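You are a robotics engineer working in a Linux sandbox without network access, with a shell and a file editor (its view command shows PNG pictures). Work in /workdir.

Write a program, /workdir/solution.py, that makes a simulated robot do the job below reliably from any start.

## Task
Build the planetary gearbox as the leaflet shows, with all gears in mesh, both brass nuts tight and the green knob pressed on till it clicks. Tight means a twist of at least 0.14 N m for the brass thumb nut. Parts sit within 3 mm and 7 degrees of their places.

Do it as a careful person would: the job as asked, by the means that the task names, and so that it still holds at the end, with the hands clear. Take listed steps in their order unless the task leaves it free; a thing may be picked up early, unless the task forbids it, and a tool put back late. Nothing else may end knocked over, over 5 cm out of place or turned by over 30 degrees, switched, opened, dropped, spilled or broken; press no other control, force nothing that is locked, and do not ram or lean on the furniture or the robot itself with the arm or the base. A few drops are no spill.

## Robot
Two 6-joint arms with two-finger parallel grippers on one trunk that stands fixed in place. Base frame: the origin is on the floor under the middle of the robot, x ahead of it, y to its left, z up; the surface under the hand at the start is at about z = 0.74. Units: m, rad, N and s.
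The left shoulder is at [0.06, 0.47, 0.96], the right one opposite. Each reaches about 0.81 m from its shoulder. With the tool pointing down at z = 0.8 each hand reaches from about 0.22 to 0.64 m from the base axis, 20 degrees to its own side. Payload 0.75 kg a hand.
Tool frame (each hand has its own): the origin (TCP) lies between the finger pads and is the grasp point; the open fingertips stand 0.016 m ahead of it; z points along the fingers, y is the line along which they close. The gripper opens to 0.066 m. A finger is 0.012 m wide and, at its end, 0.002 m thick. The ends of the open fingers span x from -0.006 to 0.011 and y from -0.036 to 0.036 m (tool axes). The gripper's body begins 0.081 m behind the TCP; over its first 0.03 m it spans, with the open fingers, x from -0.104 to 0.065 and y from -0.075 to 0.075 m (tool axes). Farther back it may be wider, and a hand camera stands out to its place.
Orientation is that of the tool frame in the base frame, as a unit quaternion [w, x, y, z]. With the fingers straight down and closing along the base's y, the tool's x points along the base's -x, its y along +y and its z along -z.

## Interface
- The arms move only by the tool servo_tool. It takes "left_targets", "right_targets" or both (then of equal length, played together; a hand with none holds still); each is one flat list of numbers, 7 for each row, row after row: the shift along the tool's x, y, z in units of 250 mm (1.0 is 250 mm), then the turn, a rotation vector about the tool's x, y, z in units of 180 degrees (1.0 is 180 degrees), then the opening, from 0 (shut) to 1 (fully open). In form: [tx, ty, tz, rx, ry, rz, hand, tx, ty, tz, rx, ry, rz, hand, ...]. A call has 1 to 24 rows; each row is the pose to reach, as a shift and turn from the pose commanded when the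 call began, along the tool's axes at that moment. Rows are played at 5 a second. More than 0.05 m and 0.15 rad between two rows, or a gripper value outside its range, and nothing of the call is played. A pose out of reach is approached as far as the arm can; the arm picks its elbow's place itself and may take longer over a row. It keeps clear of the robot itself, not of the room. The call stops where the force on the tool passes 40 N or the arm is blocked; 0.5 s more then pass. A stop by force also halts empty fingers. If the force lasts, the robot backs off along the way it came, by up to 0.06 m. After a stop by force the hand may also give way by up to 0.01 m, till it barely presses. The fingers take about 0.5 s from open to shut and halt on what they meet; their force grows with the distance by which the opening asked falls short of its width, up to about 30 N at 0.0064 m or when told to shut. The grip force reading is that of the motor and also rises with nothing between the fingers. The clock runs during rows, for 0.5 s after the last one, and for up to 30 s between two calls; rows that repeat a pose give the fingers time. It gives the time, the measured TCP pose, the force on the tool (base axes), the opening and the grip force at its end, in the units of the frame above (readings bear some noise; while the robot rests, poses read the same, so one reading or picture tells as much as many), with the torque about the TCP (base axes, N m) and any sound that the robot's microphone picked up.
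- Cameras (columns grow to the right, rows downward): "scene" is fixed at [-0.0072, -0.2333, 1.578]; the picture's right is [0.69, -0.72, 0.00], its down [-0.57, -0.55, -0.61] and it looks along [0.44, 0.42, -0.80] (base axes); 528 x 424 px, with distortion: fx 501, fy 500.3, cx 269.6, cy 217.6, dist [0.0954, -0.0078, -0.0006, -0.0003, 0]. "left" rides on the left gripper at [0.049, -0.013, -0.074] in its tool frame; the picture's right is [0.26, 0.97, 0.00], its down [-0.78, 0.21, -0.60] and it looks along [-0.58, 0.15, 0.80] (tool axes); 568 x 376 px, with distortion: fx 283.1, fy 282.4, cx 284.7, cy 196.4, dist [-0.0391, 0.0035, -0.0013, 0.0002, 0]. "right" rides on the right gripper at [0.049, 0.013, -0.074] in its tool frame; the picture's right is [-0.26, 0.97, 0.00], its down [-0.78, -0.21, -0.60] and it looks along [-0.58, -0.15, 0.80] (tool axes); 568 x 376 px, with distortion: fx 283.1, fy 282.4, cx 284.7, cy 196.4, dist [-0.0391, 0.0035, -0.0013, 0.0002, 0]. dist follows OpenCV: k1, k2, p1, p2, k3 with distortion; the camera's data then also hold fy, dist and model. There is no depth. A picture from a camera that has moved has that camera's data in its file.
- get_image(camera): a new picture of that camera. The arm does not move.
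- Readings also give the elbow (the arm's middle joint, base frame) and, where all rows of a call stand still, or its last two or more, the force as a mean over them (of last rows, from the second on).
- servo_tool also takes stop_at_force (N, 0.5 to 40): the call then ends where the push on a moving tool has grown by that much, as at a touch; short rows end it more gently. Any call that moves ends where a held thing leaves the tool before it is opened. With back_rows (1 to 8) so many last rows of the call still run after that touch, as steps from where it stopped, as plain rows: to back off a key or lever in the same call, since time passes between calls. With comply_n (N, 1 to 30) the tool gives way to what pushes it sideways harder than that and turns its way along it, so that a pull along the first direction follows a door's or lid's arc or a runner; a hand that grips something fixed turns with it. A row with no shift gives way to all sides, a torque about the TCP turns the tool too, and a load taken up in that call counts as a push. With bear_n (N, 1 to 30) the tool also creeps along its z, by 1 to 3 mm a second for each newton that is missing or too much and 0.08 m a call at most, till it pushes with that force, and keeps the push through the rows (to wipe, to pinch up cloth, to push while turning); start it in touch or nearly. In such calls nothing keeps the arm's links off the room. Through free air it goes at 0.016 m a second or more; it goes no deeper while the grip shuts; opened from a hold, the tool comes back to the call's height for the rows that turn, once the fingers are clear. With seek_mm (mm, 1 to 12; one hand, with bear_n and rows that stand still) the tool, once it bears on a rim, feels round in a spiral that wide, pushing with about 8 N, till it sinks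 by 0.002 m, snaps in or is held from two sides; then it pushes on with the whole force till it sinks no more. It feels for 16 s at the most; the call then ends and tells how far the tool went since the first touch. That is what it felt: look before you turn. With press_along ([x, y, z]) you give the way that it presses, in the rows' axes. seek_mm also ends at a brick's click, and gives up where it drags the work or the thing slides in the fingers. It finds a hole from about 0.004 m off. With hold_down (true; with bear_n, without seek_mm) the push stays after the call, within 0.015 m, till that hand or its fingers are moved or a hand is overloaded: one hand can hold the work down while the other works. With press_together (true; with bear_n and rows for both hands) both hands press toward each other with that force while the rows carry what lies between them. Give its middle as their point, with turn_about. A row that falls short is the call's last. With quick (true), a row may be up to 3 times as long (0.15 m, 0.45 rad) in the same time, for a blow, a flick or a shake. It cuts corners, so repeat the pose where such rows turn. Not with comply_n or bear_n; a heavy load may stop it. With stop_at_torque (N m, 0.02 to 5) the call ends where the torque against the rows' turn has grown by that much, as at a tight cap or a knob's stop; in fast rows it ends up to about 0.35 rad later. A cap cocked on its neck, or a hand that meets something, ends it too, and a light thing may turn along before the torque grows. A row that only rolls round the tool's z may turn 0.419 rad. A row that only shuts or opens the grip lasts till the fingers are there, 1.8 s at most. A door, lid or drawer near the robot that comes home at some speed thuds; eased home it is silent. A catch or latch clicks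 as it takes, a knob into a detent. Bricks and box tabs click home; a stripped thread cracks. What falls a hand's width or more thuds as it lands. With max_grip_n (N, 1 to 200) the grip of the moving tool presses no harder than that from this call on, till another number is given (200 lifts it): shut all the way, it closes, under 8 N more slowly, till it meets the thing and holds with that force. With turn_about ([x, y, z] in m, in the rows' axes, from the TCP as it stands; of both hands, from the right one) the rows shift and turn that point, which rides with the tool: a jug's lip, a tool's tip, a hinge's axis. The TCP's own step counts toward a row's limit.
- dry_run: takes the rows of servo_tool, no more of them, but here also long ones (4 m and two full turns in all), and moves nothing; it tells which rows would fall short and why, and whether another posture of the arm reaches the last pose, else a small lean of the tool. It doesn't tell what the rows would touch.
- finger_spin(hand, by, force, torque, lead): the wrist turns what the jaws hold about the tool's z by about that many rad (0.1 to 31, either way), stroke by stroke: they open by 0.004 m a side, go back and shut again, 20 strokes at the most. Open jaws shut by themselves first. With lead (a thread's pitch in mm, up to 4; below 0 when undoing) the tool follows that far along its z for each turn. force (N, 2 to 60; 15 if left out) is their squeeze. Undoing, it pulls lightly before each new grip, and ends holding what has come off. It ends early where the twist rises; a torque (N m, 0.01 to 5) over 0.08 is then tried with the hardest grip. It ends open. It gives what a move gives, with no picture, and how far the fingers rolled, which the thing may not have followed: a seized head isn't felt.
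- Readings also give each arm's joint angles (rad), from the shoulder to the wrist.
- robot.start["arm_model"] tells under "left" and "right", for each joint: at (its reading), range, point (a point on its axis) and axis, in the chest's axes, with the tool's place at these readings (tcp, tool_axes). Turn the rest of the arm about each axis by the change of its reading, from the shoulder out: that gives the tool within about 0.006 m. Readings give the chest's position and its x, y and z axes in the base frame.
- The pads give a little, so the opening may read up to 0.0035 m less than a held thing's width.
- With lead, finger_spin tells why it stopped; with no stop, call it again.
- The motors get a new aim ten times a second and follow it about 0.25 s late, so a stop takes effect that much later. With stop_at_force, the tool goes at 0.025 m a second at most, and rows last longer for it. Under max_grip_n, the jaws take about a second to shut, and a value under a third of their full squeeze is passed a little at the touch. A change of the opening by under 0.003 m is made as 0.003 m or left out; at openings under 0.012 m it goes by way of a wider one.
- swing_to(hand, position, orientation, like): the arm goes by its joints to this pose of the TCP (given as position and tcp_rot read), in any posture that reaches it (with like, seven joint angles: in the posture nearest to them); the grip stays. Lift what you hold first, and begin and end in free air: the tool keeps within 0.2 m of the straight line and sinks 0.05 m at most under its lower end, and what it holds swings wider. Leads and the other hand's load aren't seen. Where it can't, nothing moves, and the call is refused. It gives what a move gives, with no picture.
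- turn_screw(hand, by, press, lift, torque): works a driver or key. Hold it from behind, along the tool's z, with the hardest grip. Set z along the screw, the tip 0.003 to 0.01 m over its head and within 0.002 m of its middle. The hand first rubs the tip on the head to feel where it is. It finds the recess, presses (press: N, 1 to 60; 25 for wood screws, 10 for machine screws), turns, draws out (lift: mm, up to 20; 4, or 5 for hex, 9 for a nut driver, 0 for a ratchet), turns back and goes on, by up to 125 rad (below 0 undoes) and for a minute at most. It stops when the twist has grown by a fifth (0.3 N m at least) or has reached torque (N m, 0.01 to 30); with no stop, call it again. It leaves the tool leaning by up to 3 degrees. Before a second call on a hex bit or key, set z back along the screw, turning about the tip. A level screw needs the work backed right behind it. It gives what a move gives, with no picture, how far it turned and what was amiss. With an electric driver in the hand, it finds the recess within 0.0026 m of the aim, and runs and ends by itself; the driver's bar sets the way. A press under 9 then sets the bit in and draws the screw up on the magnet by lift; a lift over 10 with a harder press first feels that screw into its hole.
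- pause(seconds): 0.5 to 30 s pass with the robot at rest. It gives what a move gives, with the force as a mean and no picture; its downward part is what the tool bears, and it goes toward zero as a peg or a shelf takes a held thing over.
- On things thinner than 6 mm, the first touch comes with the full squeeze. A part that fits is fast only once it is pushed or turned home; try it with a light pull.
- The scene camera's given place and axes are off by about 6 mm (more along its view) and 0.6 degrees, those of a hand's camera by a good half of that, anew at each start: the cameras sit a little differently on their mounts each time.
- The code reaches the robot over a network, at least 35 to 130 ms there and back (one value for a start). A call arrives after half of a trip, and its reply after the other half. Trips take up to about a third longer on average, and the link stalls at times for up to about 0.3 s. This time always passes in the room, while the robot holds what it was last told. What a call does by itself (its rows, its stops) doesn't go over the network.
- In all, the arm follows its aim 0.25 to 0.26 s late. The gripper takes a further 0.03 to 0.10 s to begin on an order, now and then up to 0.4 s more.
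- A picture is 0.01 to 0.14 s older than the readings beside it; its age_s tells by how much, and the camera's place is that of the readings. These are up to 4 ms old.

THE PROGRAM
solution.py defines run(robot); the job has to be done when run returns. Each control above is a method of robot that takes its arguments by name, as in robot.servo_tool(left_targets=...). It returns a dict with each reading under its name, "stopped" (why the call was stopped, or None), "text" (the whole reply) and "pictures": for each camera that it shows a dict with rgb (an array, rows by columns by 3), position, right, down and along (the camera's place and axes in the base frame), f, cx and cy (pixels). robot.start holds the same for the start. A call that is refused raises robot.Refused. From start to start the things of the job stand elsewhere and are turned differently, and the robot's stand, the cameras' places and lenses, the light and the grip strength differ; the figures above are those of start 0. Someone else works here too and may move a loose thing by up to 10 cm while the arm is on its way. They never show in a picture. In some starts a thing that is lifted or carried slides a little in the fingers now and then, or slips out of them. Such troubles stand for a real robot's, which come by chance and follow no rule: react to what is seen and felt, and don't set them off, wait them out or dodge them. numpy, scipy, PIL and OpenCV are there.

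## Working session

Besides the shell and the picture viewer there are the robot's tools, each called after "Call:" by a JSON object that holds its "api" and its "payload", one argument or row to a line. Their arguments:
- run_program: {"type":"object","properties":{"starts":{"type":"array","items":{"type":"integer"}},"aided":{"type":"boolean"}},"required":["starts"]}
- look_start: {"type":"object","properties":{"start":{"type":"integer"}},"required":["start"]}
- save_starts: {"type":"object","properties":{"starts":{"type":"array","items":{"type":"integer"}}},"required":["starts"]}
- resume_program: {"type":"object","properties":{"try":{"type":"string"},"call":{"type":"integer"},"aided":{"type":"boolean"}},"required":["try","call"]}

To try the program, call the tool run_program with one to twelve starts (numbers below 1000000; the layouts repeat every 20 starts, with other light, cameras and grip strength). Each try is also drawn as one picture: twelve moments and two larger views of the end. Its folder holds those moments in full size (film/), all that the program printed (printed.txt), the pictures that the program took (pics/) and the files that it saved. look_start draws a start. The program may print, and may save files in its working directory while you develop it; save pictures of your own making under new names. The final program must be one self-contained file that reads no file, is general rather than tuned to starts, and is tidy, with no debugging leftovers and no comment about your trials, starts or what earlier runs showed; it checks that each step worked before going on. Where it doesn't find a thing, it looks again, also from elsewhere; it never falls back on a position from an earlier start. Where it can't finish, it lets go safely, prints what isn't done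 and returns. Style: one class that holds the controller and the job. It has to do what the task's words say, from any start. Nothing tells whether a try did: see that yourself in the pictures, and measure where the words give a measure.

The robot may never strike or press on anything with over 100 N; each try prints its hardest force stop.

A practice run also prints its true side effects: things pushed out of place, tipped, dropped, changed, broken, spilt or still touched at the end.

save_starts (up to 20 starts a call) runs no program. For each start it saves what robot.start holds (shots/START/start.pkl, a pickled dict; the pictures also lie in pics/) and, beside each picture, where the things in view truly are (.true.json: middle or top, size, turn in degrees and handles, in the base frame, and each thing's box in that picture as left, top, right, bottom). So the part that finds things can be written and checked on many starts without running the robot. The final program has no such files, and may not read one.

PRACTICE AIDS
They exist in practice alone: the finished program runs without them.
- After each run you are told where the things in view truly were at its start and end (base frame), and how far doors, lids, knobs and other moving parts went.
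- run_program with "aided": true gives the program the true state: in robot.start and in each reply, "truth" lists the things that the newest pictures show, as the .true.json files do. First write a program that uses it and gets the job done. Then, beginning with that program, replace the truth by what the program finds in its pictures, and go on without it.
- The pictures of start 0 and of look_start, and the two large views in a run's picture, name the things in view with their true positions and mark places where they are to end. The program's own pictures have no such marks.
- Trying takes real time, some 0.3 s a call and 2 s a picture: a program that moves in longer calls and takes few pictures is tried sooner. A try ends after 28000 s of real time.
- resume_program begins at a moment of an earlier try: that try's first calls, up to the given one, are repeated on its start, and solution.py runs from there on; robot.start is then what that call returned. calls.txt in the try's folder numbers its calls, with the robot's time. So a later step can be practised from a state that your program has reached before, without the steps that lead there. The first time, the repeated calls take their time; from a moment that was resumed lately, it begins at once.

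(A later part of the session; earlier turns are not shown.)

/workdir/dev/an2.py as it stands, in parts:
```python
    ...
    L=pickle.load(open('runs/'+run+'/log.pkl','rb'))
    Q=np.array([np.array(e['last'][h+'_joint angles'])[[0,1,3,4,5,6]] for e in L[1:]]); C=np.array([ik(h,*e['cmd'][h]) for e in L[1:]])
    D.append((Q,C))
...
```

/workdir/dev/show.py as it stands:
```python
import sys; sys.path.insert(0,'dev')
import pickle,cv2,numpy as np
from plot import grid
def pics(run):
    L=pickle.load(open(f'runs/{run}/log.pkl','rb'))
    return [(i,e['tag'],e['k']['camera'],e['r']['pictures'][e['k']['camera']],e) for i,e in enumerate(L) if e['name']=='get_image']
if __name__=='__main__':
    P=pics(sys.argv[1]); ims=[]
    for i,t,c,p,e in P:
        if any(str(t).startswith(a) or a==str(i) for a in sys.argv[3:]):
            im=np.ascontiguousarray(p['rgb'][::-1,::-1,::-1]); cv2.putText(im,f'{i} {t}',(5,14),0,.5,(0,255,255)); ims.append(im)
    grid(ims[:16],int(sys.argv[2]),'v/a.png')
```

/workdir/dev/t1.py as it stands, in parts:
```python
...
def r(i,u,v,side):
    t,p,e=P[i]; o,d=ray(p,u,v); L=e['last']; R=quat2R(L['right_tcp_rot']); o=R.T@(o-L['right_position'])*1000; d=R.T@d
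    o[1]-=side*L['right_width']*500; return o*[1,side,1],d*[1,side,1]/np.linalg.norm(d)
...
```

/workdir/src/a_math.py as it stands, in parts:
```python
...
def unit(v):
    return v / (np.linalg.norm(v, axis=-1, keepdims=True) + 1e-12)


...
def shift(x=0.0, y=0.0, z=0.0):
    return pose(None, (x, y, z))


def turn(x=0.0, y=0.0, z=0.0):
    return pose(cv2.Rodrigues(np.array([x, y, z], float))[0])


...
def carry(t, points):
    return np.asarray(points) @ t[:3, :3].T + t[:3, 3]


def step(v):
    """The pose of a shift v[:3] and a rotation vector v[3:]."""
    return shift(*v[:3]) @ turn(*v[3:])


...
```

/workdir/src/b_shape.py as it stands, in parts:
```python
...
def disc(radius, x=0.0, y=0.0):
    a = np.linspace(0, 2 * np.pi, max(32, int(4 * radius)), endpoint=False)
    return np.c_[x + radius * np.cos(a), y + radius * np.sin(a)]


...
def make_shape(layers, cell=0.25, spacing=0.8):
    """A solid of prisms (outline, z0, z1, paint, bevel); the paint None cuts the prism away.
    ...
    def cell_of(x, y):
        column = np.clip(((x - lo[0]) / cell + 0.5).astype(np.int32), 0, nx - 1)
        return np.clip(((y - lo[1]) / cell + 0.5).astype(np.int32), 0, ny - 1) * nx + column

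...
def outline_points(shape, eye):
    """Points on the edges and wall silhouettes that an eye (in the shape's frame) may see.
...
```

```bash
cd /workdir; cat > src/d_see.py <<'E'
# ---------------------------------------------------------------- seeing

def make_view(picture):
    image = picture["rgb"].astype(np.float32)
    rotation = np.array([picture["right"], picture["down"], picture["along"]], float).T
    return Record(image=cv2.GaussianBlur(image, (0, 0), 0.6), gain=np.ones(3), fingers=[],
                  size=np.array(image.shape[1::-1]), dist=np.array(picture["dist"], float),
                  focal=np.array([picture["f"], picture["fy"]]),
                  centre=np.array([picture["cx"], picture["cy"]]),
                  pose=pose(Rotation.from_matrix(rotation).as_matrix(),
                            1000 * np.array(picture["position"])))


def distort(view, flat):
    k1, k2, p1, p2 = view.dist[:4]
    x, y = flat[..., 0], flat[..., 1]
    r2 = np.minimum(x * x + y * y, 3.0)
    scale = 1 + k1 * r2 + k2 * r2 * r2
    return np.stack([x * scale + 2 * p1 * x * y + p2 * (r2 + 2 * x * x),
                     y * scale + p1 * (r2 + 2 * y * y) + 2 * p2 * x * y], -1)


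def project(view, points):
    """Pixels of points in the camera's frame."""
    return distort(view, points[..., :2] / np.maximum(points[..., 2:], 1.0)) * view.focal + view.centre


def pixels_of(view, points):
    """Pixels of points in the work frame."""
    return project(view, carry(inv(view.pose), points))


def rays(view, pixels):
    """Directions in the work frame through these pixels."""
    seen = (np.asarray(pixels, float) - view.centre) / view.focal
    flat = seen.copy()
    for _ in range(4):
        flat += seen - distort(view, flat)
    return unit(np.concatenate([flat, np.ones_like(flat[..., :1])], -1)) @ view.pose[:3, :3].T


def inside(view, pixels, margin=3):
    return ((pixels > margin) & (pixels < view.size - 1 - margin)).all(-1)


def sample(image, pixels):
    pixels = pixels.astype(np.float32)
    return cv2.remap(image, pixels[..., 0], pixels[..., 1], cv2.INTER_LINEAR,
                     borderMode=cv2.BORDER_REPLICATE)


def finger_depth(view, directions):
    """How far these rays go before they meet a finger."""
    local = directions @ view.pose[:3, :3]
    depth = np.full(len(local), np.inf)
    for planes in view.fingers:
        rate = local @ planes[:, :3].T + 1e-12
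        reach = -planes[:, 3] / rate
        enter = np.where(rate < 0, reach, 0).max(1)
        depth = np.where(enter < np.where(rate > 0, reach, depth[:, None]).min(1),
                         np.minimum(enter, depth), depth)
    return depth


def cast(view, directions, scene):
    """What these rays meet: its distance, its place in the scene list, its paint and its light."""
    eye = view.pose[:3, 3]
    depth = np.where(directions[:, 2] < -0.01, (TABLE - eye[2]) / np.minimum(directions[:, 2], -0.01), 5e3)
    owner = np.full(len(depth), -1)
    paint, light = np.zeros(len(depth), int), np.ones(len(depth))
    for index, body in enumerate(scene):
        shape = body.shape
        o, d = carry(inv(body.pose), eye), directions @ body.pose[:3, :3] + 1e-9
        a, b = (shape.lo - 0.1 - o) / d, (shape.hi + 0.1 - o) / d
        near, far = np.maximum(np.minimum(a, b).max(1), 0), np.minimum(np.maximum(a, b).min(1), depth)
        k = np.flatnonzero(far > near)
        if not len(k):
            continue
        count = min(int((far - near)[k].max() / 0.6) + 3, 110)
        t = (near[k, None] + (far - near)[k, None] * np.linspace(0, 1, count)).astype(np.float32)
        o, d = o.astype(np.float32), d[k].astype(np.float32)
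        cell = shape.cell_of(o[0] + d[:, :1] * t, o[1] + d[:, 1:2] * t)
        z = o[2] + d[:, 2:] * t
        low, top = shape.low.take(cell), shape.top.take(cell)
        full = (z >= low) & (z <= top)
        row = np.flatnonzero(full.any(1))
        first = full[row].argmax(1)
        before = z[row, np.maximum(first - 1, 0)]
        rise = body.pose[2, 2]
        wall = 0.9 * np.sqrt(max(0.0, 1 - rise * rise))
        facing = np.where(before > top[row, first], rise, np.where(before < low[row, first], -rise, wall))
        k = k[row]
        depth[k], owner[k] = t[row, first], index
        paint[k], light[k] = shape.paints.take(cell[row, first]), 0.62 + 0.38 * facing
    finger = finger_depth(view, directions)
    hidden = finger < depth
    depth[hidden], owner[hidden], paint[hidden] = finger[hidden], -2, 1
    return depth, owner, paint, light


def hue(colours):
    return colours / (colours.sum(-1, keepdims=True) + 45) - colours.mean(-1, keepdims=True) / (
        colours.sum(-1, keepdims=True) + 45)


def expected_edges(view, body, scene, most=500):
    """The edges of a body that the view should show, with the colours on their two sides."""
    local = inv(view.pose) @ body.pose
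    rows = outline_points(body.shape, inv(local)[:3, 3])
    points = carry(local, rows[:, :3])
    uv = project(view, points)
    keep = (points[:, 2] > 15) & inside(view, uv, 4)
    rows, points, uv = rows[keep], points[keep], uv[keep]
    along = unit(project(view, points + 0.1 * rows[:, 3:6] @ local[:3, :3].T) - uv)
    normal = along[:, ::-1] * [1, -1]
    grid = 2.5
    while True:
        key = (uv // grid) @ [1, 1000] + 1e6 * rows[:, 9]
        k = np.unique(key, return_index=True)[1]
        if len(k) <= 1.8 * most:
            break
        grid *= 1.4
    rows, points, uv, normal = rows[k], points[k], uv[k], normal[k]
    distance = np.linalg.norm(points, axis=1)
    directions = rays(view, np.r_[uv - 1.2 * normal, uv + 1.2 * normal])
    depth, owner, paint, light = (a.reshape(2, -1) for a in cast(view, directions, scene))
    slack = 1.2 + 5 * distance / view.focal[0]
    own = owner == next(i for i, other in enumerate(scene) if other is body)
    seen = ((depth > distance - 1.5 * slack).all(0) & (owner != -2).all(0)
            & (own & (depth < distance + 2 * slack)).any(0))
    colours = COLOURS[paint] * light[..., None] * view.gain
    mirror = MIRRORS[paint].any(0)
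    seen &= mirror & (paint[0] != paint[1]) | (np.abs(colours[1] - colours[0]).max(0 - 1) > 6)
    return Record(view=view, body=body, points=rows[seen, :3], wall=rows[seen, 6:9], number=rows[seen, 9],
                  uv=uv[seen], normal=normal[seen], colours=colours[:, seen], mirror=mirror[seen],
                  own=own[:, seen], paint=paint[:, seen])


def edge_filter(edges):
    """For each edge, the colour weights that give 1 for the expected step across it."""
    change = edges.colours[1] - edges.colours[0]
    mean = unit(edges.colours.sum(0))
    weights = change - 0.85 * mean * (change * mean).sum(1, keepdims=True)
    return weights / ((weights * change).sum(1, keepdims=True) + 12)


def find_edges(edges, reach):
    """Looks across each expected edge and notes the likeliest steps of colour."""
    steps = np.arange(-reach - 2, reach + 2.01, 0.5)
    line = sample(edges.view.image, edges.uv[:, None] + edges.normal[:, None] * steps[:, None])
    change = line[:, 4:] - line[:, :-4]
    answer = np.einsum("nsc,nc->ns", change, edge_filter(edges))
    plain = edges.mirror & (np.abs(hue(edges.colours / edges.view.gain)).max((0, 2)) < 0.06)
    answer[plain] = np.linalg.norm(change[plain], axis=2) / 60
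    left, mid, right = answer[:, 1:-3], answer[:, 2:-2], answer[:, 3:-1]
    strong = np.linalg.norm(change[:, 2:-2], axis=2)
    weight = np.where((mid >= left) & (mid > right) & (mid > 0),
                      mid * mid / (mid * mid + 0.04) * strong ** 2 / (strong ** 2 + 25), 0)
    for side, colours in enumerate((line[:, :-8], line[:, 8:])):
        wanted = hue(edges.colours[side] / edges.view.gain)[:, None]
        allowed = 0.035 + 0.5 * np.linalg.norm(wanted, axis=2) + 0.04 * MIRRORS[edges.paint[side], None]
        off = np.linalg.norm(hue(colours / edges.view.gain) - wanted, axis=2) / allowed
        floor = np.where(edges.own[side], 0.02, 0.3)[:, None]
        weight *= floor + (1 - floor) / (1 + off ** 4)
    best = np.argsort(-weight, 1)[:, :4]
    place = steps[4:-4] + 0.25 * (right - left) / np.maximum(2 * mid - left - right, 1e-6)
    edges.weight = np.take_along_axis(weight, best, 1)
    edges.found = np.clip(np.take_along_axis(place, best, 1), -reach - 1, reach + 1)
    return edges


def edge_misfit(edges, sigma):
    """How far each edge lies from what was found, the trust in that, and how poses change it."""
    view = edges.view
    local = inv(view.pose) @ edges.body.pose
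    points = carry(local, edges.points)
    off = edges.found - ((project(view, points) - edges.uv) * edges.normal).sum(1, keepdims=True)
    share = edges.weight * np.exp(-0.5 * (off / sigma) ** 2)
    total = share.sum(1)
    trust = total / (total + 0.15) * edges.weight.max(1)
    slope = edges.normal * view.focal / points[:, 2:]
    slope = np.c_[slope, -(slope * points[:, :2]).sum(1) / points[:, 2]]
    own = slope @ local[:3, :3]
    return ((share * off).sum(1) / (total + 1e-9), trust,
            -np.c_[slope, np.cross(points, slope)], np.c_[own, np.cross(edges.points, own)])


def agreement(edges):
    """The share of the expected edges that the picture shows within a pixel."""
    if not len(edges.uv):
        return 0.0
    points = carry(inv(edges.view.pose) @ edges.body.pose, edges.points)
    off = edges.found - ((project(edges.view, points) - edges.uv) * edges.normal).sum(1, keepdims=True)
    return float((edges.weight * np.exp(-0.5 * off ** 2)).max(1).sum() / (len(off) + 3))


def fit(views, bodies, scene, free, spread, reaches=(7, 3), most=500):
    """Moves the free cameras and bodies, within their spread, onto the edges in the pictures.

    Returns their steps, the information that the edges gave, and the edges.
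    """
    start = [thing.pose for thing in free]
    slot = {id(thing): 6 * i for i, thing in enumerate(free)}
    size = 6 * len(free)
    moved, info, sets = np.zeros(size), np.zeros((size, size)), []
    for reach in reaches:
        sets = [expected_edges(view, body, scene, most) for view in views for body in bodies]
        sets = [find_edges(edges, reach) for edges in sets if len(edges.uv) >= 6]
        for sigma in np.geomspace(0.6 * reach, max(0.7, 0.2 * reach), 5):
            info, pull = np.zeros((size, size)), np.zeros(size)
            for edges in sets:
                off, trust, by_camera, by_body = edge_misfit(edges, sigma)
                slopes = np.zeros((len(off), size))
                for thing, columns in ((edges.view, by_camera), (edges.body, by_body)):
                    if id(thing) in slot:
                        slopes[:, slot[id(thing)]:slot[id(thing)] + 6] = columns
                trust = trust / (0.5 * sigma) ** 2 / (1 + trust.sum() / 40)
                info += slopes.T @ (slopes * trust[:, None])
                pull += slopes.T @ (trust * off)
            moved = spread @ np.linalg.solve(np.eye(size) + info @ spread, pull + info @ moved)
            for i, thing in enumerate(free):
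                thing.pose = start[i] @ step(moved[6 * i:6 * i + 6])
    return moved, info, sets


def best_slide(sets, reach, stride=1.5):
    """The slide of the picture, in pixels, that lays the most expected edges on real ones."""
    view = sets[0].view
    uv, normal = (np.vstack([getattr(e, name) for e in sets]) for name in ("uv", "normal"))
    weights = np.vstack([edge_filter(e) for e in sets])
    k = np.linspace(0, len(uv) - 1, min(len(uv), 260)).astype(int)
    soft = cv2.GaussianBlur(view.image, (0, 0), 0.7 * stride)
    slopes = [cv2.Sobel(soft, -1, *d) / 2.5 for d in ((1, 0), (0, 1))]
    line = np.arange(-reach, reach + 0.01, stride)
    slides = np.stack(np.meshgrid(line, line), -1).reshape(-1, 2)
    where = uv[k, None] + slides
    answer = sum(np.einsum("nsc,nc->ns", sample(slopes[a], where), weights[k] * normal[k, a, None])
                 for a in (0, 1))
    score = (np.clip(answer, -0.2, 0.5) * inside(view, where)).mean(0)
    return slides[score.argmax()], float(score.max())


E
cat > src/c_kit.py <<'E'
# ---------------------------------------------------------------- the kit

TABLE = -12.0
PAINTS = {"table": (105, 108, 115), "finger": (30, 28, 27), "wood": (175, 160, 140),
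          "label": (205, 200, 195), "black": (48, 46, 46), "grey": (120, 117, 117),
          "white": (200, 195, 188), "orange": (190, 90, 42), "teal": (35, 135, 128),
          "yellow": (185, 155, 28), "green": (58, 135, 55), "plate": (160, 155, 160),
          "brass": (170, 125, 45), "steel": (125, 120, 118)}
COLOURS = np.array(list(PAINTS.values()), float)
MIRRORS = np.array([name in ("brass", "steel") for name in PAINTS])
STUD = 62.5


def kit_shapes():
    sides = (-1, 1)
    board = [(box(-130, 130, -320, 320), TABLE, 0, "wood", 0)]
    for sx in sides:
        for sy in sides:
            for x0, x1, y0, y1 in ((57, 63, 58, 82), (39, 63, 76, 82)):
                board.append((box(*sorted((sx * x0, sx * x1)), *sorted((sy * y0, sy * y1))), -1, 5, "orange", 0))
    housing = [(box(-56, 56, -75, 75), 0, 4, "plate", 0)]
    housing += [(disc(9, 0, s * STUD), 3, 24, "black", 0) for s in sides]
    housing += [(box(-9, 9, -STUD, STUD), 3, 24, "black", 0)]
    for outer, inner, height in ((54, 47, 24), (37, 33, 12), (17, 13, 10)):
        housing += [(disc(outer), 3, height, "black", 0), (disc(inner), 3, 99, None, 0),
                    (disc(inner), 0, 4, "plate", 0)]
    housing += [(disc(4, 0, s * STUD), 3, 54, "steel", 1) for s in sides]
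    return {"board": make_shape(board, 0.5, 1.5), "housing": make_shape(housing)}


E
cat > dev/core.py <<'E'
import sys,glob,os,pickle,time
sys.path.insert(0,'/workdir/dev')
for _f in sorted(glob.glob('/workdir/src/[a-e]_*.py')): exec(compile(open(_f).read(),_f,'exec'))
from plot import grid,plot
np.set_printoptions(precision=2,suppress=True,linewidth=170)
def draw(view,sets,z=2,crop=None,flip=True,label=''):
    im=(255*np.clip(view.image[:,:,::-1]/255,0,1)**.7).astype(np.uint8)
    im=cv2.resize(im,None,fx=z,fy=z,interpolation=cv2.INTER_CUBIC)
    for e in sets:
        uv=project(view,carry(inv(view.pose)@e.body.pose,e.points))
        t=edge_misfit(e,1.0)[1] if hasattr(e,'found') else np.ones(len(uv))
        for p,w in zip(uv,t): cv2.circle(im,tuple(np.round(((p+.5)*z-.5)*16).astype(int)),12,(0,255,0) if w>.3 else (0,0,255),-1,cv2.LINE_AA,4)
    if crop is not None:
        x0,y0,x1,y1=[int(max(0,c)*z) for c in crop]; im=im[y0:y1,x0:x1]
    if flip: im=im[::-1,::-1]
    im=np.ascontiguousarray(im); cv2.putText(im,label,(4,14),0,.45,(0,255,255)); return im
def tool_of(L,h):
    q=L[h+'_tcp_rot']; return pose(Rotation.from_quat([q[1],q[2],q[3],q[0]]).as_matrix(),1000*np.array(L[h+'_position']))
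E
cat > dev/fing.py <<'E'
from core import *
from show import pics
from scipy.optimize import least_squares
inst=[]
for run in ('006_start9','006_start13','006_start2'):
    for h in('left','right'):
        V=[]
        for i,t,c,p,e in pics(run):
            if t=='fingers' and c==h:
                v=make_view(p); v.w=e['last'][h+'_width']*1000; v.mount=inv(tool_of(e['last'],h))@v.pose; V.append(v)
        print(run,h,[round(v.w,1) for v in V],V[0].mount[:3,3],Rotation.from_matrix(V[0].mount[:3,:3]).as_rotvec()/DEG)
        inst.append(V)
pickle.dump(inst,open('dev/fing.pkl','wb'))
# trace the silhouette of the widest opening, print polyline corners on the inner face plane
for V in inst[3:4]:
  for v in V:
    g=v.image.sum(2); m=(g<150).astype(np.uint8)
    cs,_=cv2.findContours(m,cv2.RETR_EXTERNAL,cv2.CHAIN_APPROX_NONE)
    for c in cs:
        if cv2.contourArea(c)>5000: print(round(v.w,1),cv2.approxPolyDP(c,1.5,True)[:,0].tolist())
E
python3 dev/fing.py
```

```text
006_start9 left [50.2, 33.0, 20.1, 9.9, 0.0, 65.3] [ 48.53 -12.39 -74.6 ] [-31.1  -24.06  72.51]
006_start9 right [50.2, 33.0, 20.1, 9.9, 0.0, 66.0] [ 49.15  12.32 -73.82] [-25.57 -33.41 100.86]
006_start13 left [50.0, 32.9, 19.9, 10.1, 0.0, 66.1] [ 49.06 -13.37 -74.3 ] [-31.23 -23.92  72.38]
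006_start13 right [50.0, 32.9, 19.9, 10.1, 0.0, 65.8] [ 48.    12.88 -73.95] [-25.8  -33.25 100.82]
006_start2 left [49.9, 33.0, 20.0, 9.9, 0.0, 65.9] [ 48.28 -12.89 -74.33] [-31.18 -23.9   72.43]
006_start2 right [49.9, 33.0, 20.0, 9.9, 0.0, 65.9] [ 49.18  13.67 -74.25] [-25.73 -33.41 100.83]
50.0 [[205, 157], [198, 159], [35, 253], [25, 256], [0, 258], [0, 375], [97, 375], [39, 337], [34, 331], [35, 321], [39, 315], [47, 310], [109, 293], [165, 231], [166, 234], [121, 321], [106, 375], [182, 375], [215, 180]]
50.0 [[496, 0], [491, 13], [479, 24], [445, 83], [414, 132], [402, 132], [348, 123], [341, 124], [344, 147], [364, 194], [366, 206], [344, 235], [314, 285], [296, 301], [294, 316], [298, 312], [308, 309], [372, 216], [376, 221], [439, 375], [567, 375], [567, 256], [535, 260], [527, 263], [523, 260], [515, 261], [513, 259], [512, 262], [496, 213], [530, 204], [548, 201], [567, 201], [567, 139], [516, 152], [486, 145], [432, 137], [427, 134], [498, 26], [503, 26], [508, 30], [516, 47], [529, 58], [543, 61], [567, 55], [567, 53], [563, 56], [560, 51], [557, 52], [554, 47], [550, 47], [549, 42], [544, 38], [546, 35], [555, 43], [550, 33], [552, 29], [548, 18], [547, 0]]
32.9 [[227, 152], [219, 154], [65, 247], [0, 256], [0, 375], [210, 375], [235, 182], [235, 171]]
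32.9 [[546, 0], [495, 0], [490, 13], [479, 22], [445, 82], [403, 146], [317, 129], [321, 153], [346, 223], [347, 233], [308, 292], [295, 302], [294, 315], [307, 309], [349, 247], [353, 245], [382, 326], [380, 332], [367, 337], [355, 338], [369, 339], [382, 332], [388, 342], [390, 354], [399, 375], [567, 375], [567, 256], [515, 258], [513, 260], [509, 258], [502, 261], [493, 257], [490, 259], [486, 257], [474, 258], [472, 260], [464, 258], [462, 261], [458, 259], [445, 259], [441, 262], [433, 263], [423, 260], [417, 245], [418, 236], [423, 236], [426, 233], [432, 234], [432, 231], [437, 233], [440, 228], [445, 231], [446, 228], [444, 226], [446, 224], [448, 227], [451, 225], [453, 228], [455, 224], [461, 222], [462, 224], [458, 227], [456, 226], [457, 228], [462, 225], [470, 225], [474, 221], [478, 223], [483, 220], [510, 216], [567, 202], [567, 158], [550, 150], [537, 147], [522, 147], [462, 162], [417, 149], [417, 146], [497, 26], [503, 26], [508, 31], [516, 47], [529, 58], [542, 61], [567, 55], [567, 53], [562, 54], [559, 50], [556, 51], [553, 46], [549, 45], [549, 40], [557, 44], [550, 34], [551, 27], [547, 15]]
19.9 [[243, 147], [138, 211], [93, 241], [32, 249], [13, 257], [0, 266], [0, 375], [233, 375], [249, 191], [257, 185], [257, 182], [250, 175], [255, 167], [258, 172], [260, 171], [254, 161], [250, 162]]
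19.9 [[545, 0], [497, 0], [491, 13], [480, 23], [467, 43], [445, 83], [396, 159], [304, 133], [298, 134], [301, 142], [301, 147], [298, 149], [298, 157], [300, 157], [301, 153], [306, 160], [331, 245], [333, 258], [324, 268], [314, 285], [305, 294], [301, 295], [296, 302], [296, 312], [307, 308], [327, 277], [336, 267], [339, 271], [369, 375], [567, 375], [567, 299], [559, 289], [560, 286], [564, 287], [550, 271], [551, 264], [529, 264], [517, 267], [514, 265], [491, 266], [484, 269], [473, 269], [472, 267], [470, 269], [466, 267], [458, 270], [449, 270], [447, 268], [446, 271], [442, 267], [441, 269], [433, 267], [431, 269], [424, 268], [419, 270], [407, 268], [398, 271], [391, 270], [386, 273], [383, 271], [363, 271], [361, 273], [355, 256], [356, 248], [359, 249], [363, 246], [365, 247], [366, 244], [377, 243], [379, 240], [383, 242], [383, 238], [387, 241], [391, 235], [393, 238], [398, 237], [400, 233], [403, 233], [405, 236], [411, 235], [409, 234], [412, 231], [417, 232], [419, 229], [441, 228], [456, 222], [470, 221], [473, 218], [481, 218], [485, 215], [491, 216], [492, 214], [513, 208], [532, 205], [518, 183], [504, 169], [490, 161], [471, 158], [423, 170], [410, 165], [406, 160], [495, 27], [491, 27], [491, 24], [505, 27], [516, 47], [522, 53], [526, 53], [528, 57], [541, 60], [551, 58], [550, 54], [559, 53], [559, 51], [553, 51], [552, 47], [541, 48], [548, 44], [543, 39], [543, 34], [545, 33], [550, 38], [545, 26], [547, 24]]
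10.1 [[270, 140], [265, 141], [261, 148], [257, 144], [251, 145], [112, 237], [55, 244], [38, 251], [26, 260], [14, 275], [5, 297], [3, 310], [4, 325], [8, 337], [17, 349], [17, 352], [1, 375], [252, 375], [258, 250], [262, 199], [264, 196], [264, 164], [259, 150], [263, 150], [269, 161], [271, 158]]
10.1 [[545, 0], [536, 0], [535, 4], [534, 0], [495, 0], [490, 12], [484, 16], [473, 30], [419, 123], [390, 167], [386, 170], [288, 135], [279, 140], [282, 145], [282, 155], [287, 155], [290, 159], [299, 199], [297, 202], [299, 217], [315, 275], [315, 284], [296, 300], [295, 313], [306, 309], [318, 292], [321, 295], [329, 329], [331, 350], [330, 356], [325, 358], [331, 358], [333, 375], [560, 375], [551, 361], [552, 358], [545, 354], [499, 288], [499, 267], [497, 262], [495, 264], [487, 264], [479, 261], [477, 263], [475, 260], [471, 266], [466, 262], [462, 264], [458, 261], [456, 265], [453, 262], [449, 265], [433, 262], [425, 263], [424, 265], [419, 263], [402, 267], [400, 265], [394, 267], [393, 265], [384, 265], [379, 267], [369, 264], [366, 267], [358, 263], [355, 265], [354, 263], [346, 264], [341, 262], [343, 257], [354, 253], [357, 255], [368, 248], [371, 249], [375, 245], [377, 246], [400, 238], [403, 239], [410, 235], [433, 231], [456, 223], [483, 218], [476, 201], [468, 189], [448, 170], [432, 166], [401, 174], [399, 171], [496, 25], [504, 26], [511, 35], [516, 48], [519, 48], [528, 57], [541, 60], [567, 54], [566, 52], [561, 53], [559, 50], [555, 50], [552, 46], [548, 46], [547, 40], [543, 38], [544, 33], [554, 42], [549, 34]]
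0.0 [[545, 0], [536, 0], [535, 4], [533, 0], [492, 0], [490, 10], [477, 22], [432, 101], [384, 175], [361, 182], [305, 155], [302, 152], [304, 150], [303, 145], [297, 144], [296, 150], [289, 147], [290, 137], [285, 139], [276, 136], [279, 140], [278, 142], [271, 138], [264, 141], [258, 148], [140, 230], [88, 237], [65, 247], [51, 261], [39, 286], [37, 320], [50, 349], [34, 375], [479, 375], [440, 296], [439, 278], [434, 259], [432, 260], [429, 257], [430, 259], [425, 261], [417, 257], [408, 261], [405, 258], [403, 263], [402, 261], [396, 263], [385, 261], [380, 264], [381, 258], [378, 262], [367, 258], [375, 252], [389, 247], [412, 245], [429, 240], [433, 245], [441, 242], [442, 236], [440, 234], [428, 235], [426, 233], [425, 226], [432, 216], [421, 216], [407, 192], [397, 181], [396, 176], [496, 26], [502, 26], [508, 32], [515, 48], [526, 57], [545, 60], [567, 55], [548, 46], [547, 41], [542, 38], [544, 34], [549, 40], [560, 47], [554, 41], [554, 36], [547, 21]]
65.8 [[186, 162], [180, 163], [15, 255], [0, 261], [0, 322], [14, 314], [77, 298], [147, 230], [146, 236], [96, 327], [81, 375], [156, 375], [196, 181]]
65.8 [[495, 0], [492, 10], [479, 22], [458, 60], [419, 121], [364, 118], [366, 142], [379, 168], [382, 180], [343, 234], [314, 284], [307, 293], [300, 295], [296, 301], [295, 313], [308, 307], [383, 196], [389, 191], [406, 223], [407, 235], [410, 240], [412, 239], [415, 242], [478, 375], [567, 375], [567, 141], [441, 126], [433, 122], [497, 25], [502, 25], [509, 31], [516, 47], [522, 53], [526, 53], [528, 57], [542, 60], [567, 54], [566, 52], [561, 53], [559, 50], [555, 50], [553, 46], [548, 45], [549, 39], [554, 41], [549, 34], [551, 29], [546, 12], [546, 0], [537, 0], [536, 3], [534, 2], [535, 0]]
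```

```bash
cd /workdir; cat > dev/fing2.py <<'E'
from core import *
from scipy.optimize import least_squares
inst=pickle.load(open('dev/fing.pkl','rb'))
nom={}
for k in (0,1):
    M=[inst[j][0].mount for j in range(k,6,2)]; nom[k]=pose(Rotation.from_matrix([m[:3,:3] for m in M]).mean().as_matrix(),np.mean([m[:3,3] for m in M],0))
names='xa xb xb2 yb2 xa2 ya2 yt y0'.split(); g0=np.array([6,-6,-16,0,24,20,2,0.])
def segs(g,w,s,camy):
    xa,xb,xb2,yb2,xa2,ya2,yt,y0=g
    A,B,A1,B2,A2,A3=np.array([[xa,0,16],[xb,0,16],[xa,yt,16],[xb2,yb2,-45],[xa2,yb2,-45],[xa2,ya2,-45]])
    L=[(A1,A3,.06,.55)]
    if w/2>s*camy+6: L+=[(A,B,.2,.8),(B,B2,.05,.9)]
    elif w/2<s*camy-2: L+=[(A,A2,.06,.4)]
    out=[]
    for a,b,t0,t1 in L:
        t=np.linspace(t0,t1,5 if t0==.2 else 16)[:,None]; out.append(np.c_[(a+(b-a)*t+[0,w/2+y0,0])*[1,s,1],np.tile((b-a)*[1,s,1],(len(t),1))])
    return np.vstack(out)
def pts(x,j,v):
    M=inst[j][0].mount@step(x[8+6*j:14+6*j]); out=[]
    for s in (-1,1):
        r=segs(x[:8],v.w,s,(-13,13)[j%2]); P=carry(inv(M),r[:,:3]); uv=project(v,P); t=unit(project(v,P+1e-3*r[:,3:]@M[:3,:3])-uv); n=t[:,::-1]*[1,-1]
        c=project(v,carry(inv(M),np.array([3,s*(v.w/2+4),-10.]))); n*=np.sign(((uv-c)*n).sum(1))[:,None]; out.append(np.c_[uv,n])
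    return np.vstack(out)
x=np.r_[g0,np.zeros(36)]
for reach in (22,12,6,3,3):
    obs=[]
    for j,V in enumerate(inst):
        for v in V:
            if v.w<15: continue
            q=pts(x,j,v); st=np.arange(-reach-1,reach+1.01,.25); line=sample(v.image,q[:,None,:2]+q[:,None,2:]*st[:,None]).mean(2)
            d=(line[:,8:]-line[:,:-8])*(line[:,:-8]<62); k=d.argmax(1); ok=(d.max(1)>25)&inside(v,q[:,:2])
            obs.append((j,v,q[:,:2]+q[:,2:]*st[4:-4][k][:,None],q[:,2:],ok))
    def res(x): return np.r_[np.concatenate([(((pts(x,j,v)[:,:2]-u)*n).sum(1))[ok] for j,v,u,n,ok in obs]),(x[8:].reshape(6,6)/[3,3,3,.006,.006,.006]).ravel()*.7,(x[0]+x[1])*3,(x[6]-2)*.3]
    r=least_squares(res,x,loss='soft_l1' if reach>6 else 'cauchy',f_scale=1,max_nfev=15); x=r.x; print(reach,np.median(np.abs(r.fun)),dict(zip(names,x[:8].round(2))))
print(x[8:].reshape(6,6)*[1,1,1,57,57,57])
for j in range(6): print((inst[j][0].mount@step(x[8+6*j:14+6*j]))[:3,3])
ims=[]
for j in (0,3):
  for v in (inst[j][5],inst[j][1],inst[j][2]):
    im=draw(v,[],1,flip=False)
    for p in pts(x,j,v): cv2.circle(im,tuple(np.round(p[:2]*16).astype(int)),14,(0,255,0),-1,cv2.LINE_AA,4)
    ims.append(im)
grid(ims,3,'v/a.png')
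E
time python3 dev/fing2.py
```

```text
22 1.4362894980710292 {'xa': np.float64(5.93), 'xb': np.float64(-5.89), 'xb2': np.float64(-15.9), 'yb2': np.float64(0.29), 'xa2': np.float64(23.87), 'ya2': np.float64(19.97), 'yt': np.float64(2.0), 'y0': np.float64(0.46)}
12 0.5876388908631385 {'xa': np.float64(5.28), 'xb': np.float64(-5.02), 'xb2': np.float64(-16.55), 'yb2': np.float64(2.55), 'xa2': np.float64(22.07), 'ya2': np.float64(20.02), 'yt': np.float64(2.29), 'y0': np.float64(0.14)}
6 0.21784373802820067 {'xa': np.float64(5.51), 'xb': np.float64(-4.1), 'xb2': np.float64(-22.09), 'yb2': np.float64(4.96), 'xa2': np.float64(20.86), 'ya2': np.float64(24.32), 'yt': np.float64(2.6), 'y0': np.float64(0.1)}
3 0.1789843359766255 {'xa': np.float64(4.78), 'xb': np.float64(-4.75), 'xb2': np.float64(-27.39), 'yb2': np.float64(6.48), 'xa2': np.float64(17.18), 'ya2': np.float64(29.27), 'yt': np.float64(2.49), 'y0': np.float64(-0.33)}
3 0.18544479666750377 {'xa': np.float64(4.77), 'xb': np.float64(-4.74), 'xb2': np.float64(-27.68), 'yb2': np.float64(6.57), 'xa2': np.float64(16.96), 'ya2': np.float64(29.8), 'yt': np.float64(2.44), 'y0': np.float64(-0.31)}
[[ 0.85  0.87  1.46  0.05  0.52  0.13]
 [ 1.79 -0.07  0.03 -0.46  0.19  0.11]
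 [ 1.85  2.81  2.07 -0.02  0.36 -0.21]
 [ 4.22  2.19 -0.54 -0.05 -0.3  -0.26]
 [-3.07  1.03  1.92 -0.15  0.52  0.09]
 [ 2.19 -2.08  4.42 -0.06  0.04  0.32]]
[ 47.23 -11.18 -73.94]
[ 48.74  14.06 -73.76]
[ 46.16 -10.69 -74.32]
[ 45.54  16.59 -75.71]
[ 45.58 -15.35 -73.4 ]
[ 47.68  15.54 -69.46]
real	0m16.358s
user	0m20.095s
sys	0m0.125s
```

View /workdir/v/a.png

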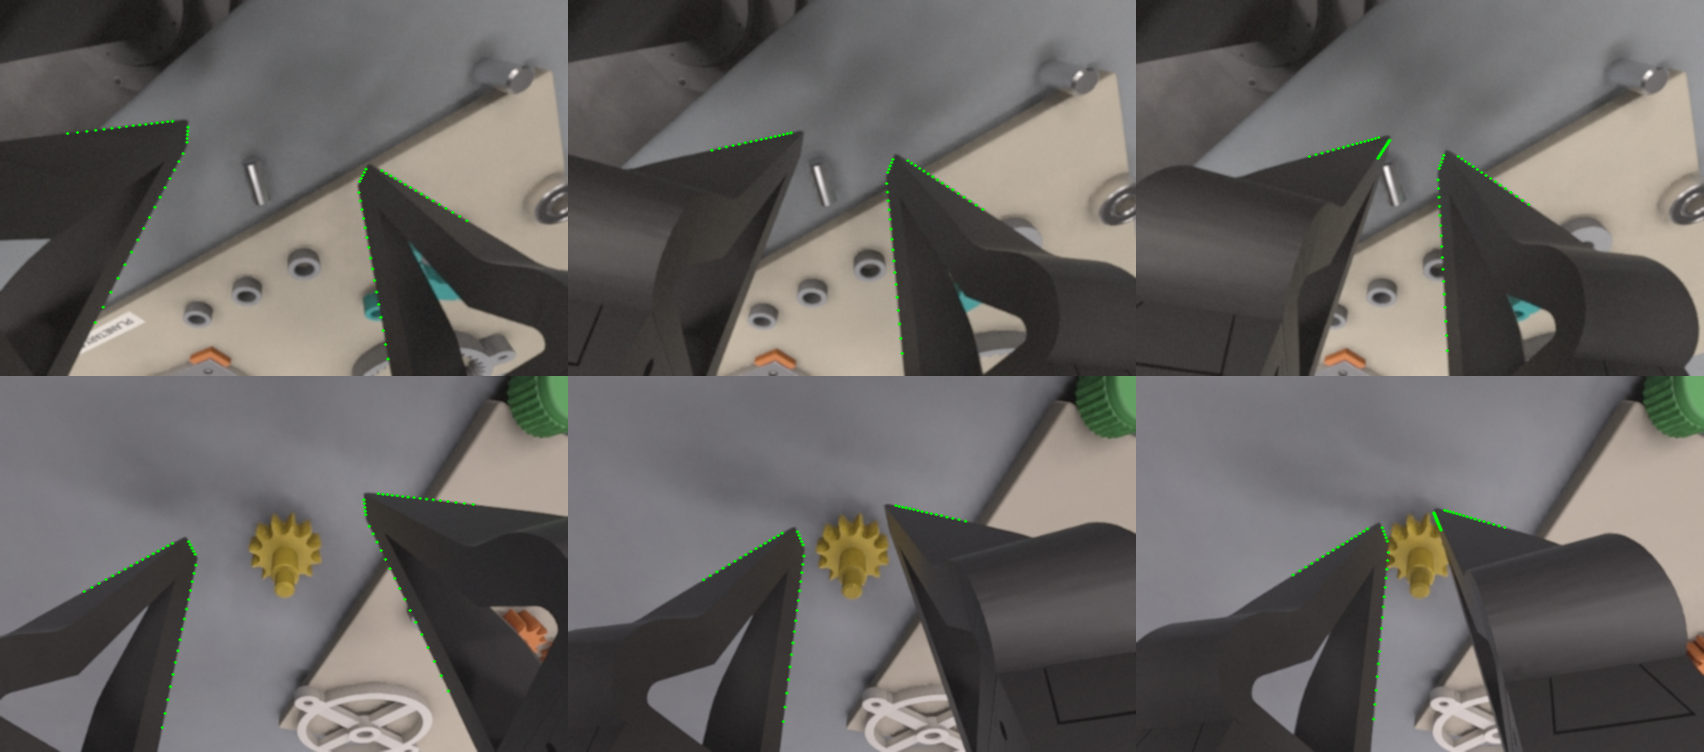

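```bash
cd /workdir; cat >> dev/fing2.py <<'E'
pickle.dump([inst[j][0].mount@step(x[8+6*j:14+6*j]) for j in range(6)],open('dev/mounts.pkl','wb'))
E
python3 dev/fing2.py >/dev/null; cat > dev/t2.py <<'E'
from core import *
inst=pickle.load(open('dev/fing.pkl','rb')); M=[shift(z=-16)@m for m in pickle.load(open('dev/mounts.pkl','rb'))]
V=dict(zip((76,78,80,82,84,86),inst[3]))
def r(i,u,v_,side):
    v=V[i]; v.pose=M[3]; d=rays(v,[[u,v_]])[0]; o=M[3][:3,3].copy(); o[1]-=side*v.w/2; return o*[1,side,1],d*[1,side,1]
def tri(name,obs):
    A=np.zeros((3,3));b=np.zeros(3);R=[r(*x) for x in obs]
    for o,d in R: M=np.eye(3)-np.outer(d,d);A+=M;b+=M@o
    x=np.linalg.solve(A,b); print(name,x.round(1),[round(float(np.linalg.norm(np.cross(x-o,d))),2) for o,d in R])
tri('A',[(86,185,161,-1),(78,226,151,-1),(82,255,143,-1),(86,364,117,1),(78,317,128,1),(82,285,135,1)])
tri('C',[(86,174,204,-1),(78,219,193,-1),(82,252,189,-1),(86,385,157,1)])
tri('D',[(86,70,252,-1),(78,140,239,-1),(82,187,229,-1),(86,470,170,1),(78,362,188,1)])
tri('top inner',[(78,380,184,1),(82,296,202,1),(84,251,211,1)])
tri('top outer',[(78,530,146,1),(82,436,166,1),(84,388,176,1),(82,55,244,-1),(84,88,237,-1)])
tri('outer kink',[(82,500,287,1),(84,441,297,1),(82,17,350,-1),(84,50,349,-1)])
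tri('inner kink',[(78,428,298,1),(82,324,307,1),(84,272,312,1)])
FINGER=[[(x,y,0) for x in(-4.8,4.8) for y in(-.3,2.2)]+[(-38,9,-88),(-38,38,-88),(21,5.5,-57),(16.3,28,-57)],
 [(x,y,z) for y in (6,25) for x,z in ((19,-56),(24.5,-62),(26,-68),(25,-73),(21,-78),(19,-95),(-20,-95),(0,-56))]]
ims=[]
for j in (0,3):
  for v in (inst[j][5],inst[j][1],inst[j][3]):
    v.pose=M[j]; v.fingers=[ConvexHull(carry(inv(M[j]),(np.array(f)+[0,v.w/2,0])*[1,s,1])).equations for f in FINGER for s in(-1,1)]
    uv=np.stack(np.meshgrid(np.arange(568),np.arange(376)),-1).reshape(-1,2)
    m=(finger_depth(v,rays(v,uv))<1e3).reshape(376,568).astype(np.uint8)
    im=draw(v,[],1,flip=False); im[(m-cv2.erode(m,np.ones((3,3))))>0]=(0,255,0); ims.append(im)
grid(ims,3,'v/a.png')
E
python3 dev/t2.py
```

```text
A [4.6 0.5 1. ] [0.21, 0.24, 0.14, 0.21, 0.08, 0.32]
C [ -1.7   2.  -17.2] [0.01, 0.37, 0.66, 0.3]
D [ 14.3   6.2 -51.8] [0.22, 0.74, 0.27, 0.89, 0.86]
top inner [ 23.8   6.6 -63.1] [0.23, 0.59, 0.39]
top outer [ 21.6  25.8 -58.5] [1.11, 0.56, 0.8, 0.23, 1.15]
outer kink [ 15.1  26.6 -73.8] [0.6, 0.43, 0.31, 0.49]
inner kink [ 17.5   8.  -74.5] [0.54, 0.51, 0.48]
```

View /workdir/v/a.png

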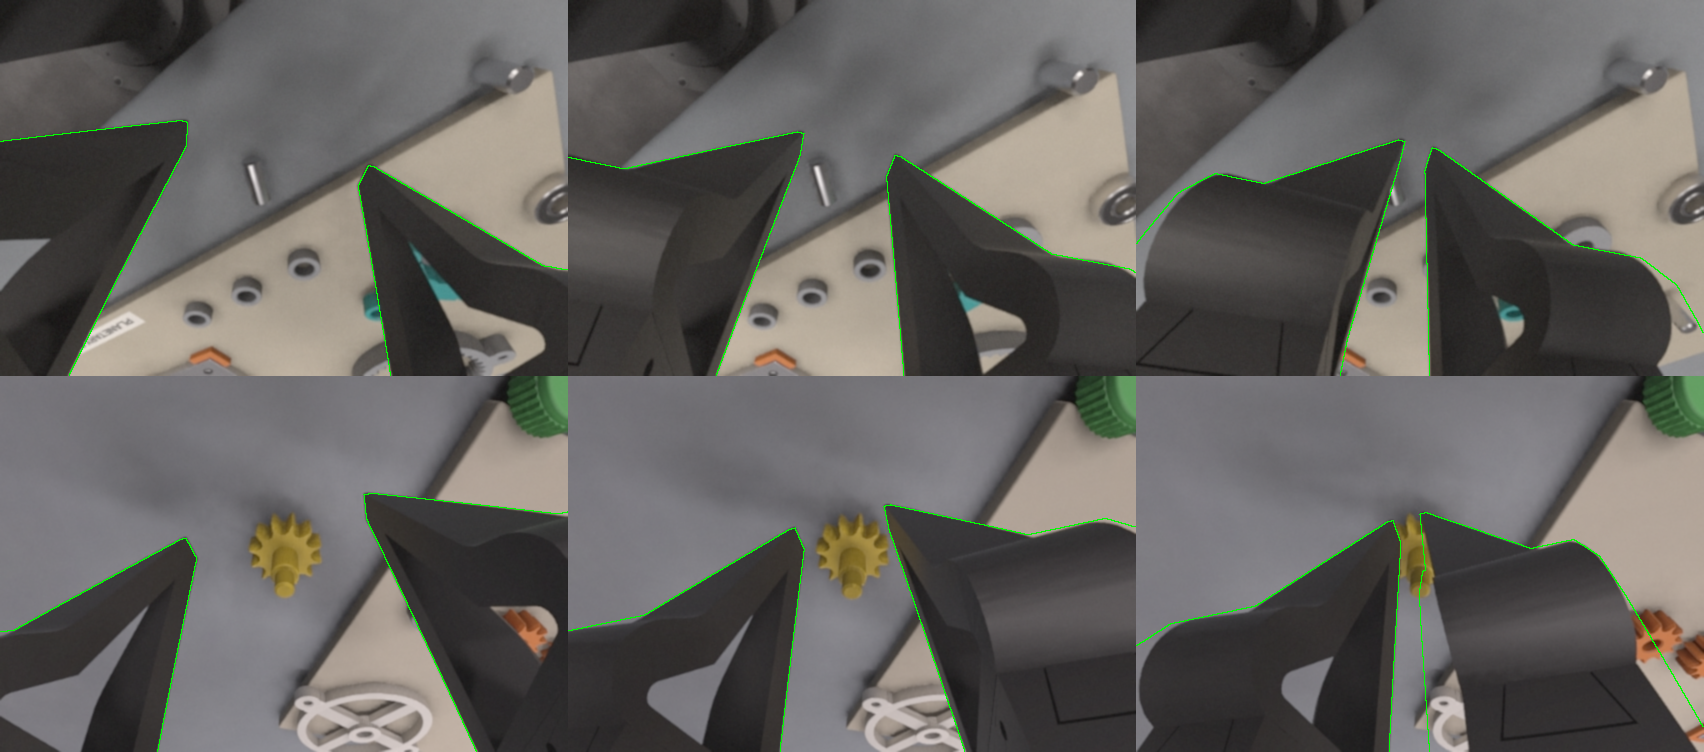

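```bash
cd /workdir; cat > src/e_hand.py <<'E'
# ---------------------------------------------------------------- the hand

# The hand frame has the tool's axes and its origin midway between the fingertips.
FINGER = (
    [(x, y, 0) for x in (-4.8, 4.8) for y in (-0.2, 2.2)]
    + [(-38, 9.3, -88), (-38, 38, -88), (17, 6.2, -57), (16.3, 28, -57)],
    [(x, y, z) for x, z in ((19, -56), (24, -61), (25, -68), (23, -73), (16, -77), (14, -95),
                            (-20, -95), (0, -56)) for y in (-0.108 * z, 26)],
)


def finger_planes(mount, opening):
    """The fingers as convex bodies in the frame of a camera with this pose in the hand."""
    return [ConvexHull(carry(inv(mount), (np.array(piece) + [0, opening / 2, 0]) * [1, side, 1])).equations
            for piece in FINGER for side in (-1, 1)]


E
cat > dev/data.py <<'E'
from core import *
from show import pics
def load(run):
    """views of a data run, in the work frame, with finger masks"""
    S=pickle.load(open(f'shots/{run.split("start")[1]}/start.pkl','rb'))
    P=pics(run); T=P[0][4]['r']['truth']
    import json
    js=json.load(open(glob.glob(f'shots/{run.split("start")[1]}/pics/*scene.true.json')[0]))
    js=js if isinstance(js,list) else js['things']
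    H=[t for t in js if 'board' in t['name']][0]['centre']; W=shift(-1000*H[0],-1000*H[1],-752)
    M=pickle.load(open('dev/mounts.pkl','rb')); j0=2*['006_start9','006_start13','006_start2'].index(run); V=[]
    for i,t,c,p,e in P:
        v=make_view(p); v.pose=W@v.pose; v.read=v.pose.copy(); v.i,v.tag,v.cam,v.run=i,t,c,run; v.truth=e['r'].get('truth'); v.W=W
        if c!='scene':
            v.mount=shift(z=-16)@M[j0+(c=='right')]; v.w=1000*e['last'][c+'_width']; v.fingers=finger_planes(v.mount,v.w)
            v.q=np.delete(e['last'][c+'_joint angles'],2); v.tool=W@tool_of(e['last'],c)
        V.append(v)
    return V
def balance(view,scene):
    uv=np.stack(np.meshgrid(np.arange(10,view.size[0],20),np.arange(10,view.size[1],20)),-1).reshape(-1,2)
    d,o,p,l=cast(view,rays(view,uv),scene); k=(p==2)&(l>.9)
    if k.sum()>15: view.gain=np.median(view.image[uv[k,1],uv[k,0]],0)/COLOURS[2]
def swung(view,slide,roll=0):
    return view.pose@turn(slide[1]/view.focal[1],-slide[0]/view.focal[0],0)@turn(z=roll)
def register(v,bodies,scene,wide=True):
    p0=v.pose; best=(-1,p0); balance(v,scene)
    if wide:
        for roll in (-4,0,4):
            v.pose=p0@turn(z=roll*DEG); sets=[e for e in (expected_edges(v,b,scene,200) for b in bodies) if len(e.uv)>5]
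            if not sets: continue
            s,sc=best_slide(sets,54,3); v.pose=swung(v,s)
            fit([v],bodies,scene,[v],np.diag(np.array([6,6,6,.04,.04,.04])**2),(12,6),200)
            sets=fit([v],bodies,scene,[v],np.diag(np.array([4,4,4,.03,.03,.03])**2),(4,),200)[2]
            sc=sum(agreement(e)*len(e.uv) for e in sets)
            if sc>best[0]: best=(sc,v.pose)
        v.pose=best[1]; balance(v,scene)
    return fit([v],bodies,scene,[v],np.diag(np.array([4,4,4,.03,.03,.03])**2),(5,3))[2]
E
cat > dev/t3.py <<'E'
from data import *
t=time.time(); K=kit_shapes(); print(time.time()-t,[len(s.edges) for s in K.values()])
scene=[Record(shape=K[n],pose=np.eye(4),name=n) for n in ('housing','board')]
ims=[]
for v in load('006_start9'):
    if v.i in (6,8,12,16,22,100):
        t=time.time(); sets=register(v,scene,scene); print(v.i,round(time.time()-t,2),gap(v.read,v.pose)*[1,1,1,57,57,57],[(len(e.uv),round(agreement(e),2)) for e in sets],v.gain)
        ims.append(draw(v,sets,1.6,label=str(v.i)))
grid(ims,2,'v/a.png')
E
python3 dev/t3.py
```

```text
0.0472414493560791 [2688, 3064]
6 0.3 [ 7.1  -1.65 -3.01  1.38  1.58 -0.36] [(485, 0.49), (509, 0.57)] [1. 1. 1.]
8 0.29 [ 3.95 -2.49 -3.78  1.14  1.98 -0.42] [(637, 0.55), (364, 0.58)] [0.96 0.95 0.95]
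12 0.29 [ 4.89  1.48 -3.9   1.6   1.7  -0.56] [(556, 0.49), (433, 0.57)] [0.9 0.9 0.9]
16 0.3 [ 4.96  1.34 -3.46  1.51  1.57 -0.49] [(466, 0.33), (314, 0.56)] [0.86 0.86 0.86]
22 0.3 [ 3.83  1.72 -2.19  1.97  1.59 -0.45] [(488, 0.24), (348, 0.51)] [0.87 0.86 0.85]
100 0.3 [ 5.53 -5.57 -5.22 -1.48  1.13  5.46] [(655, 0.54), (429, 0.59)] [0.87 0.89 0.92]
```

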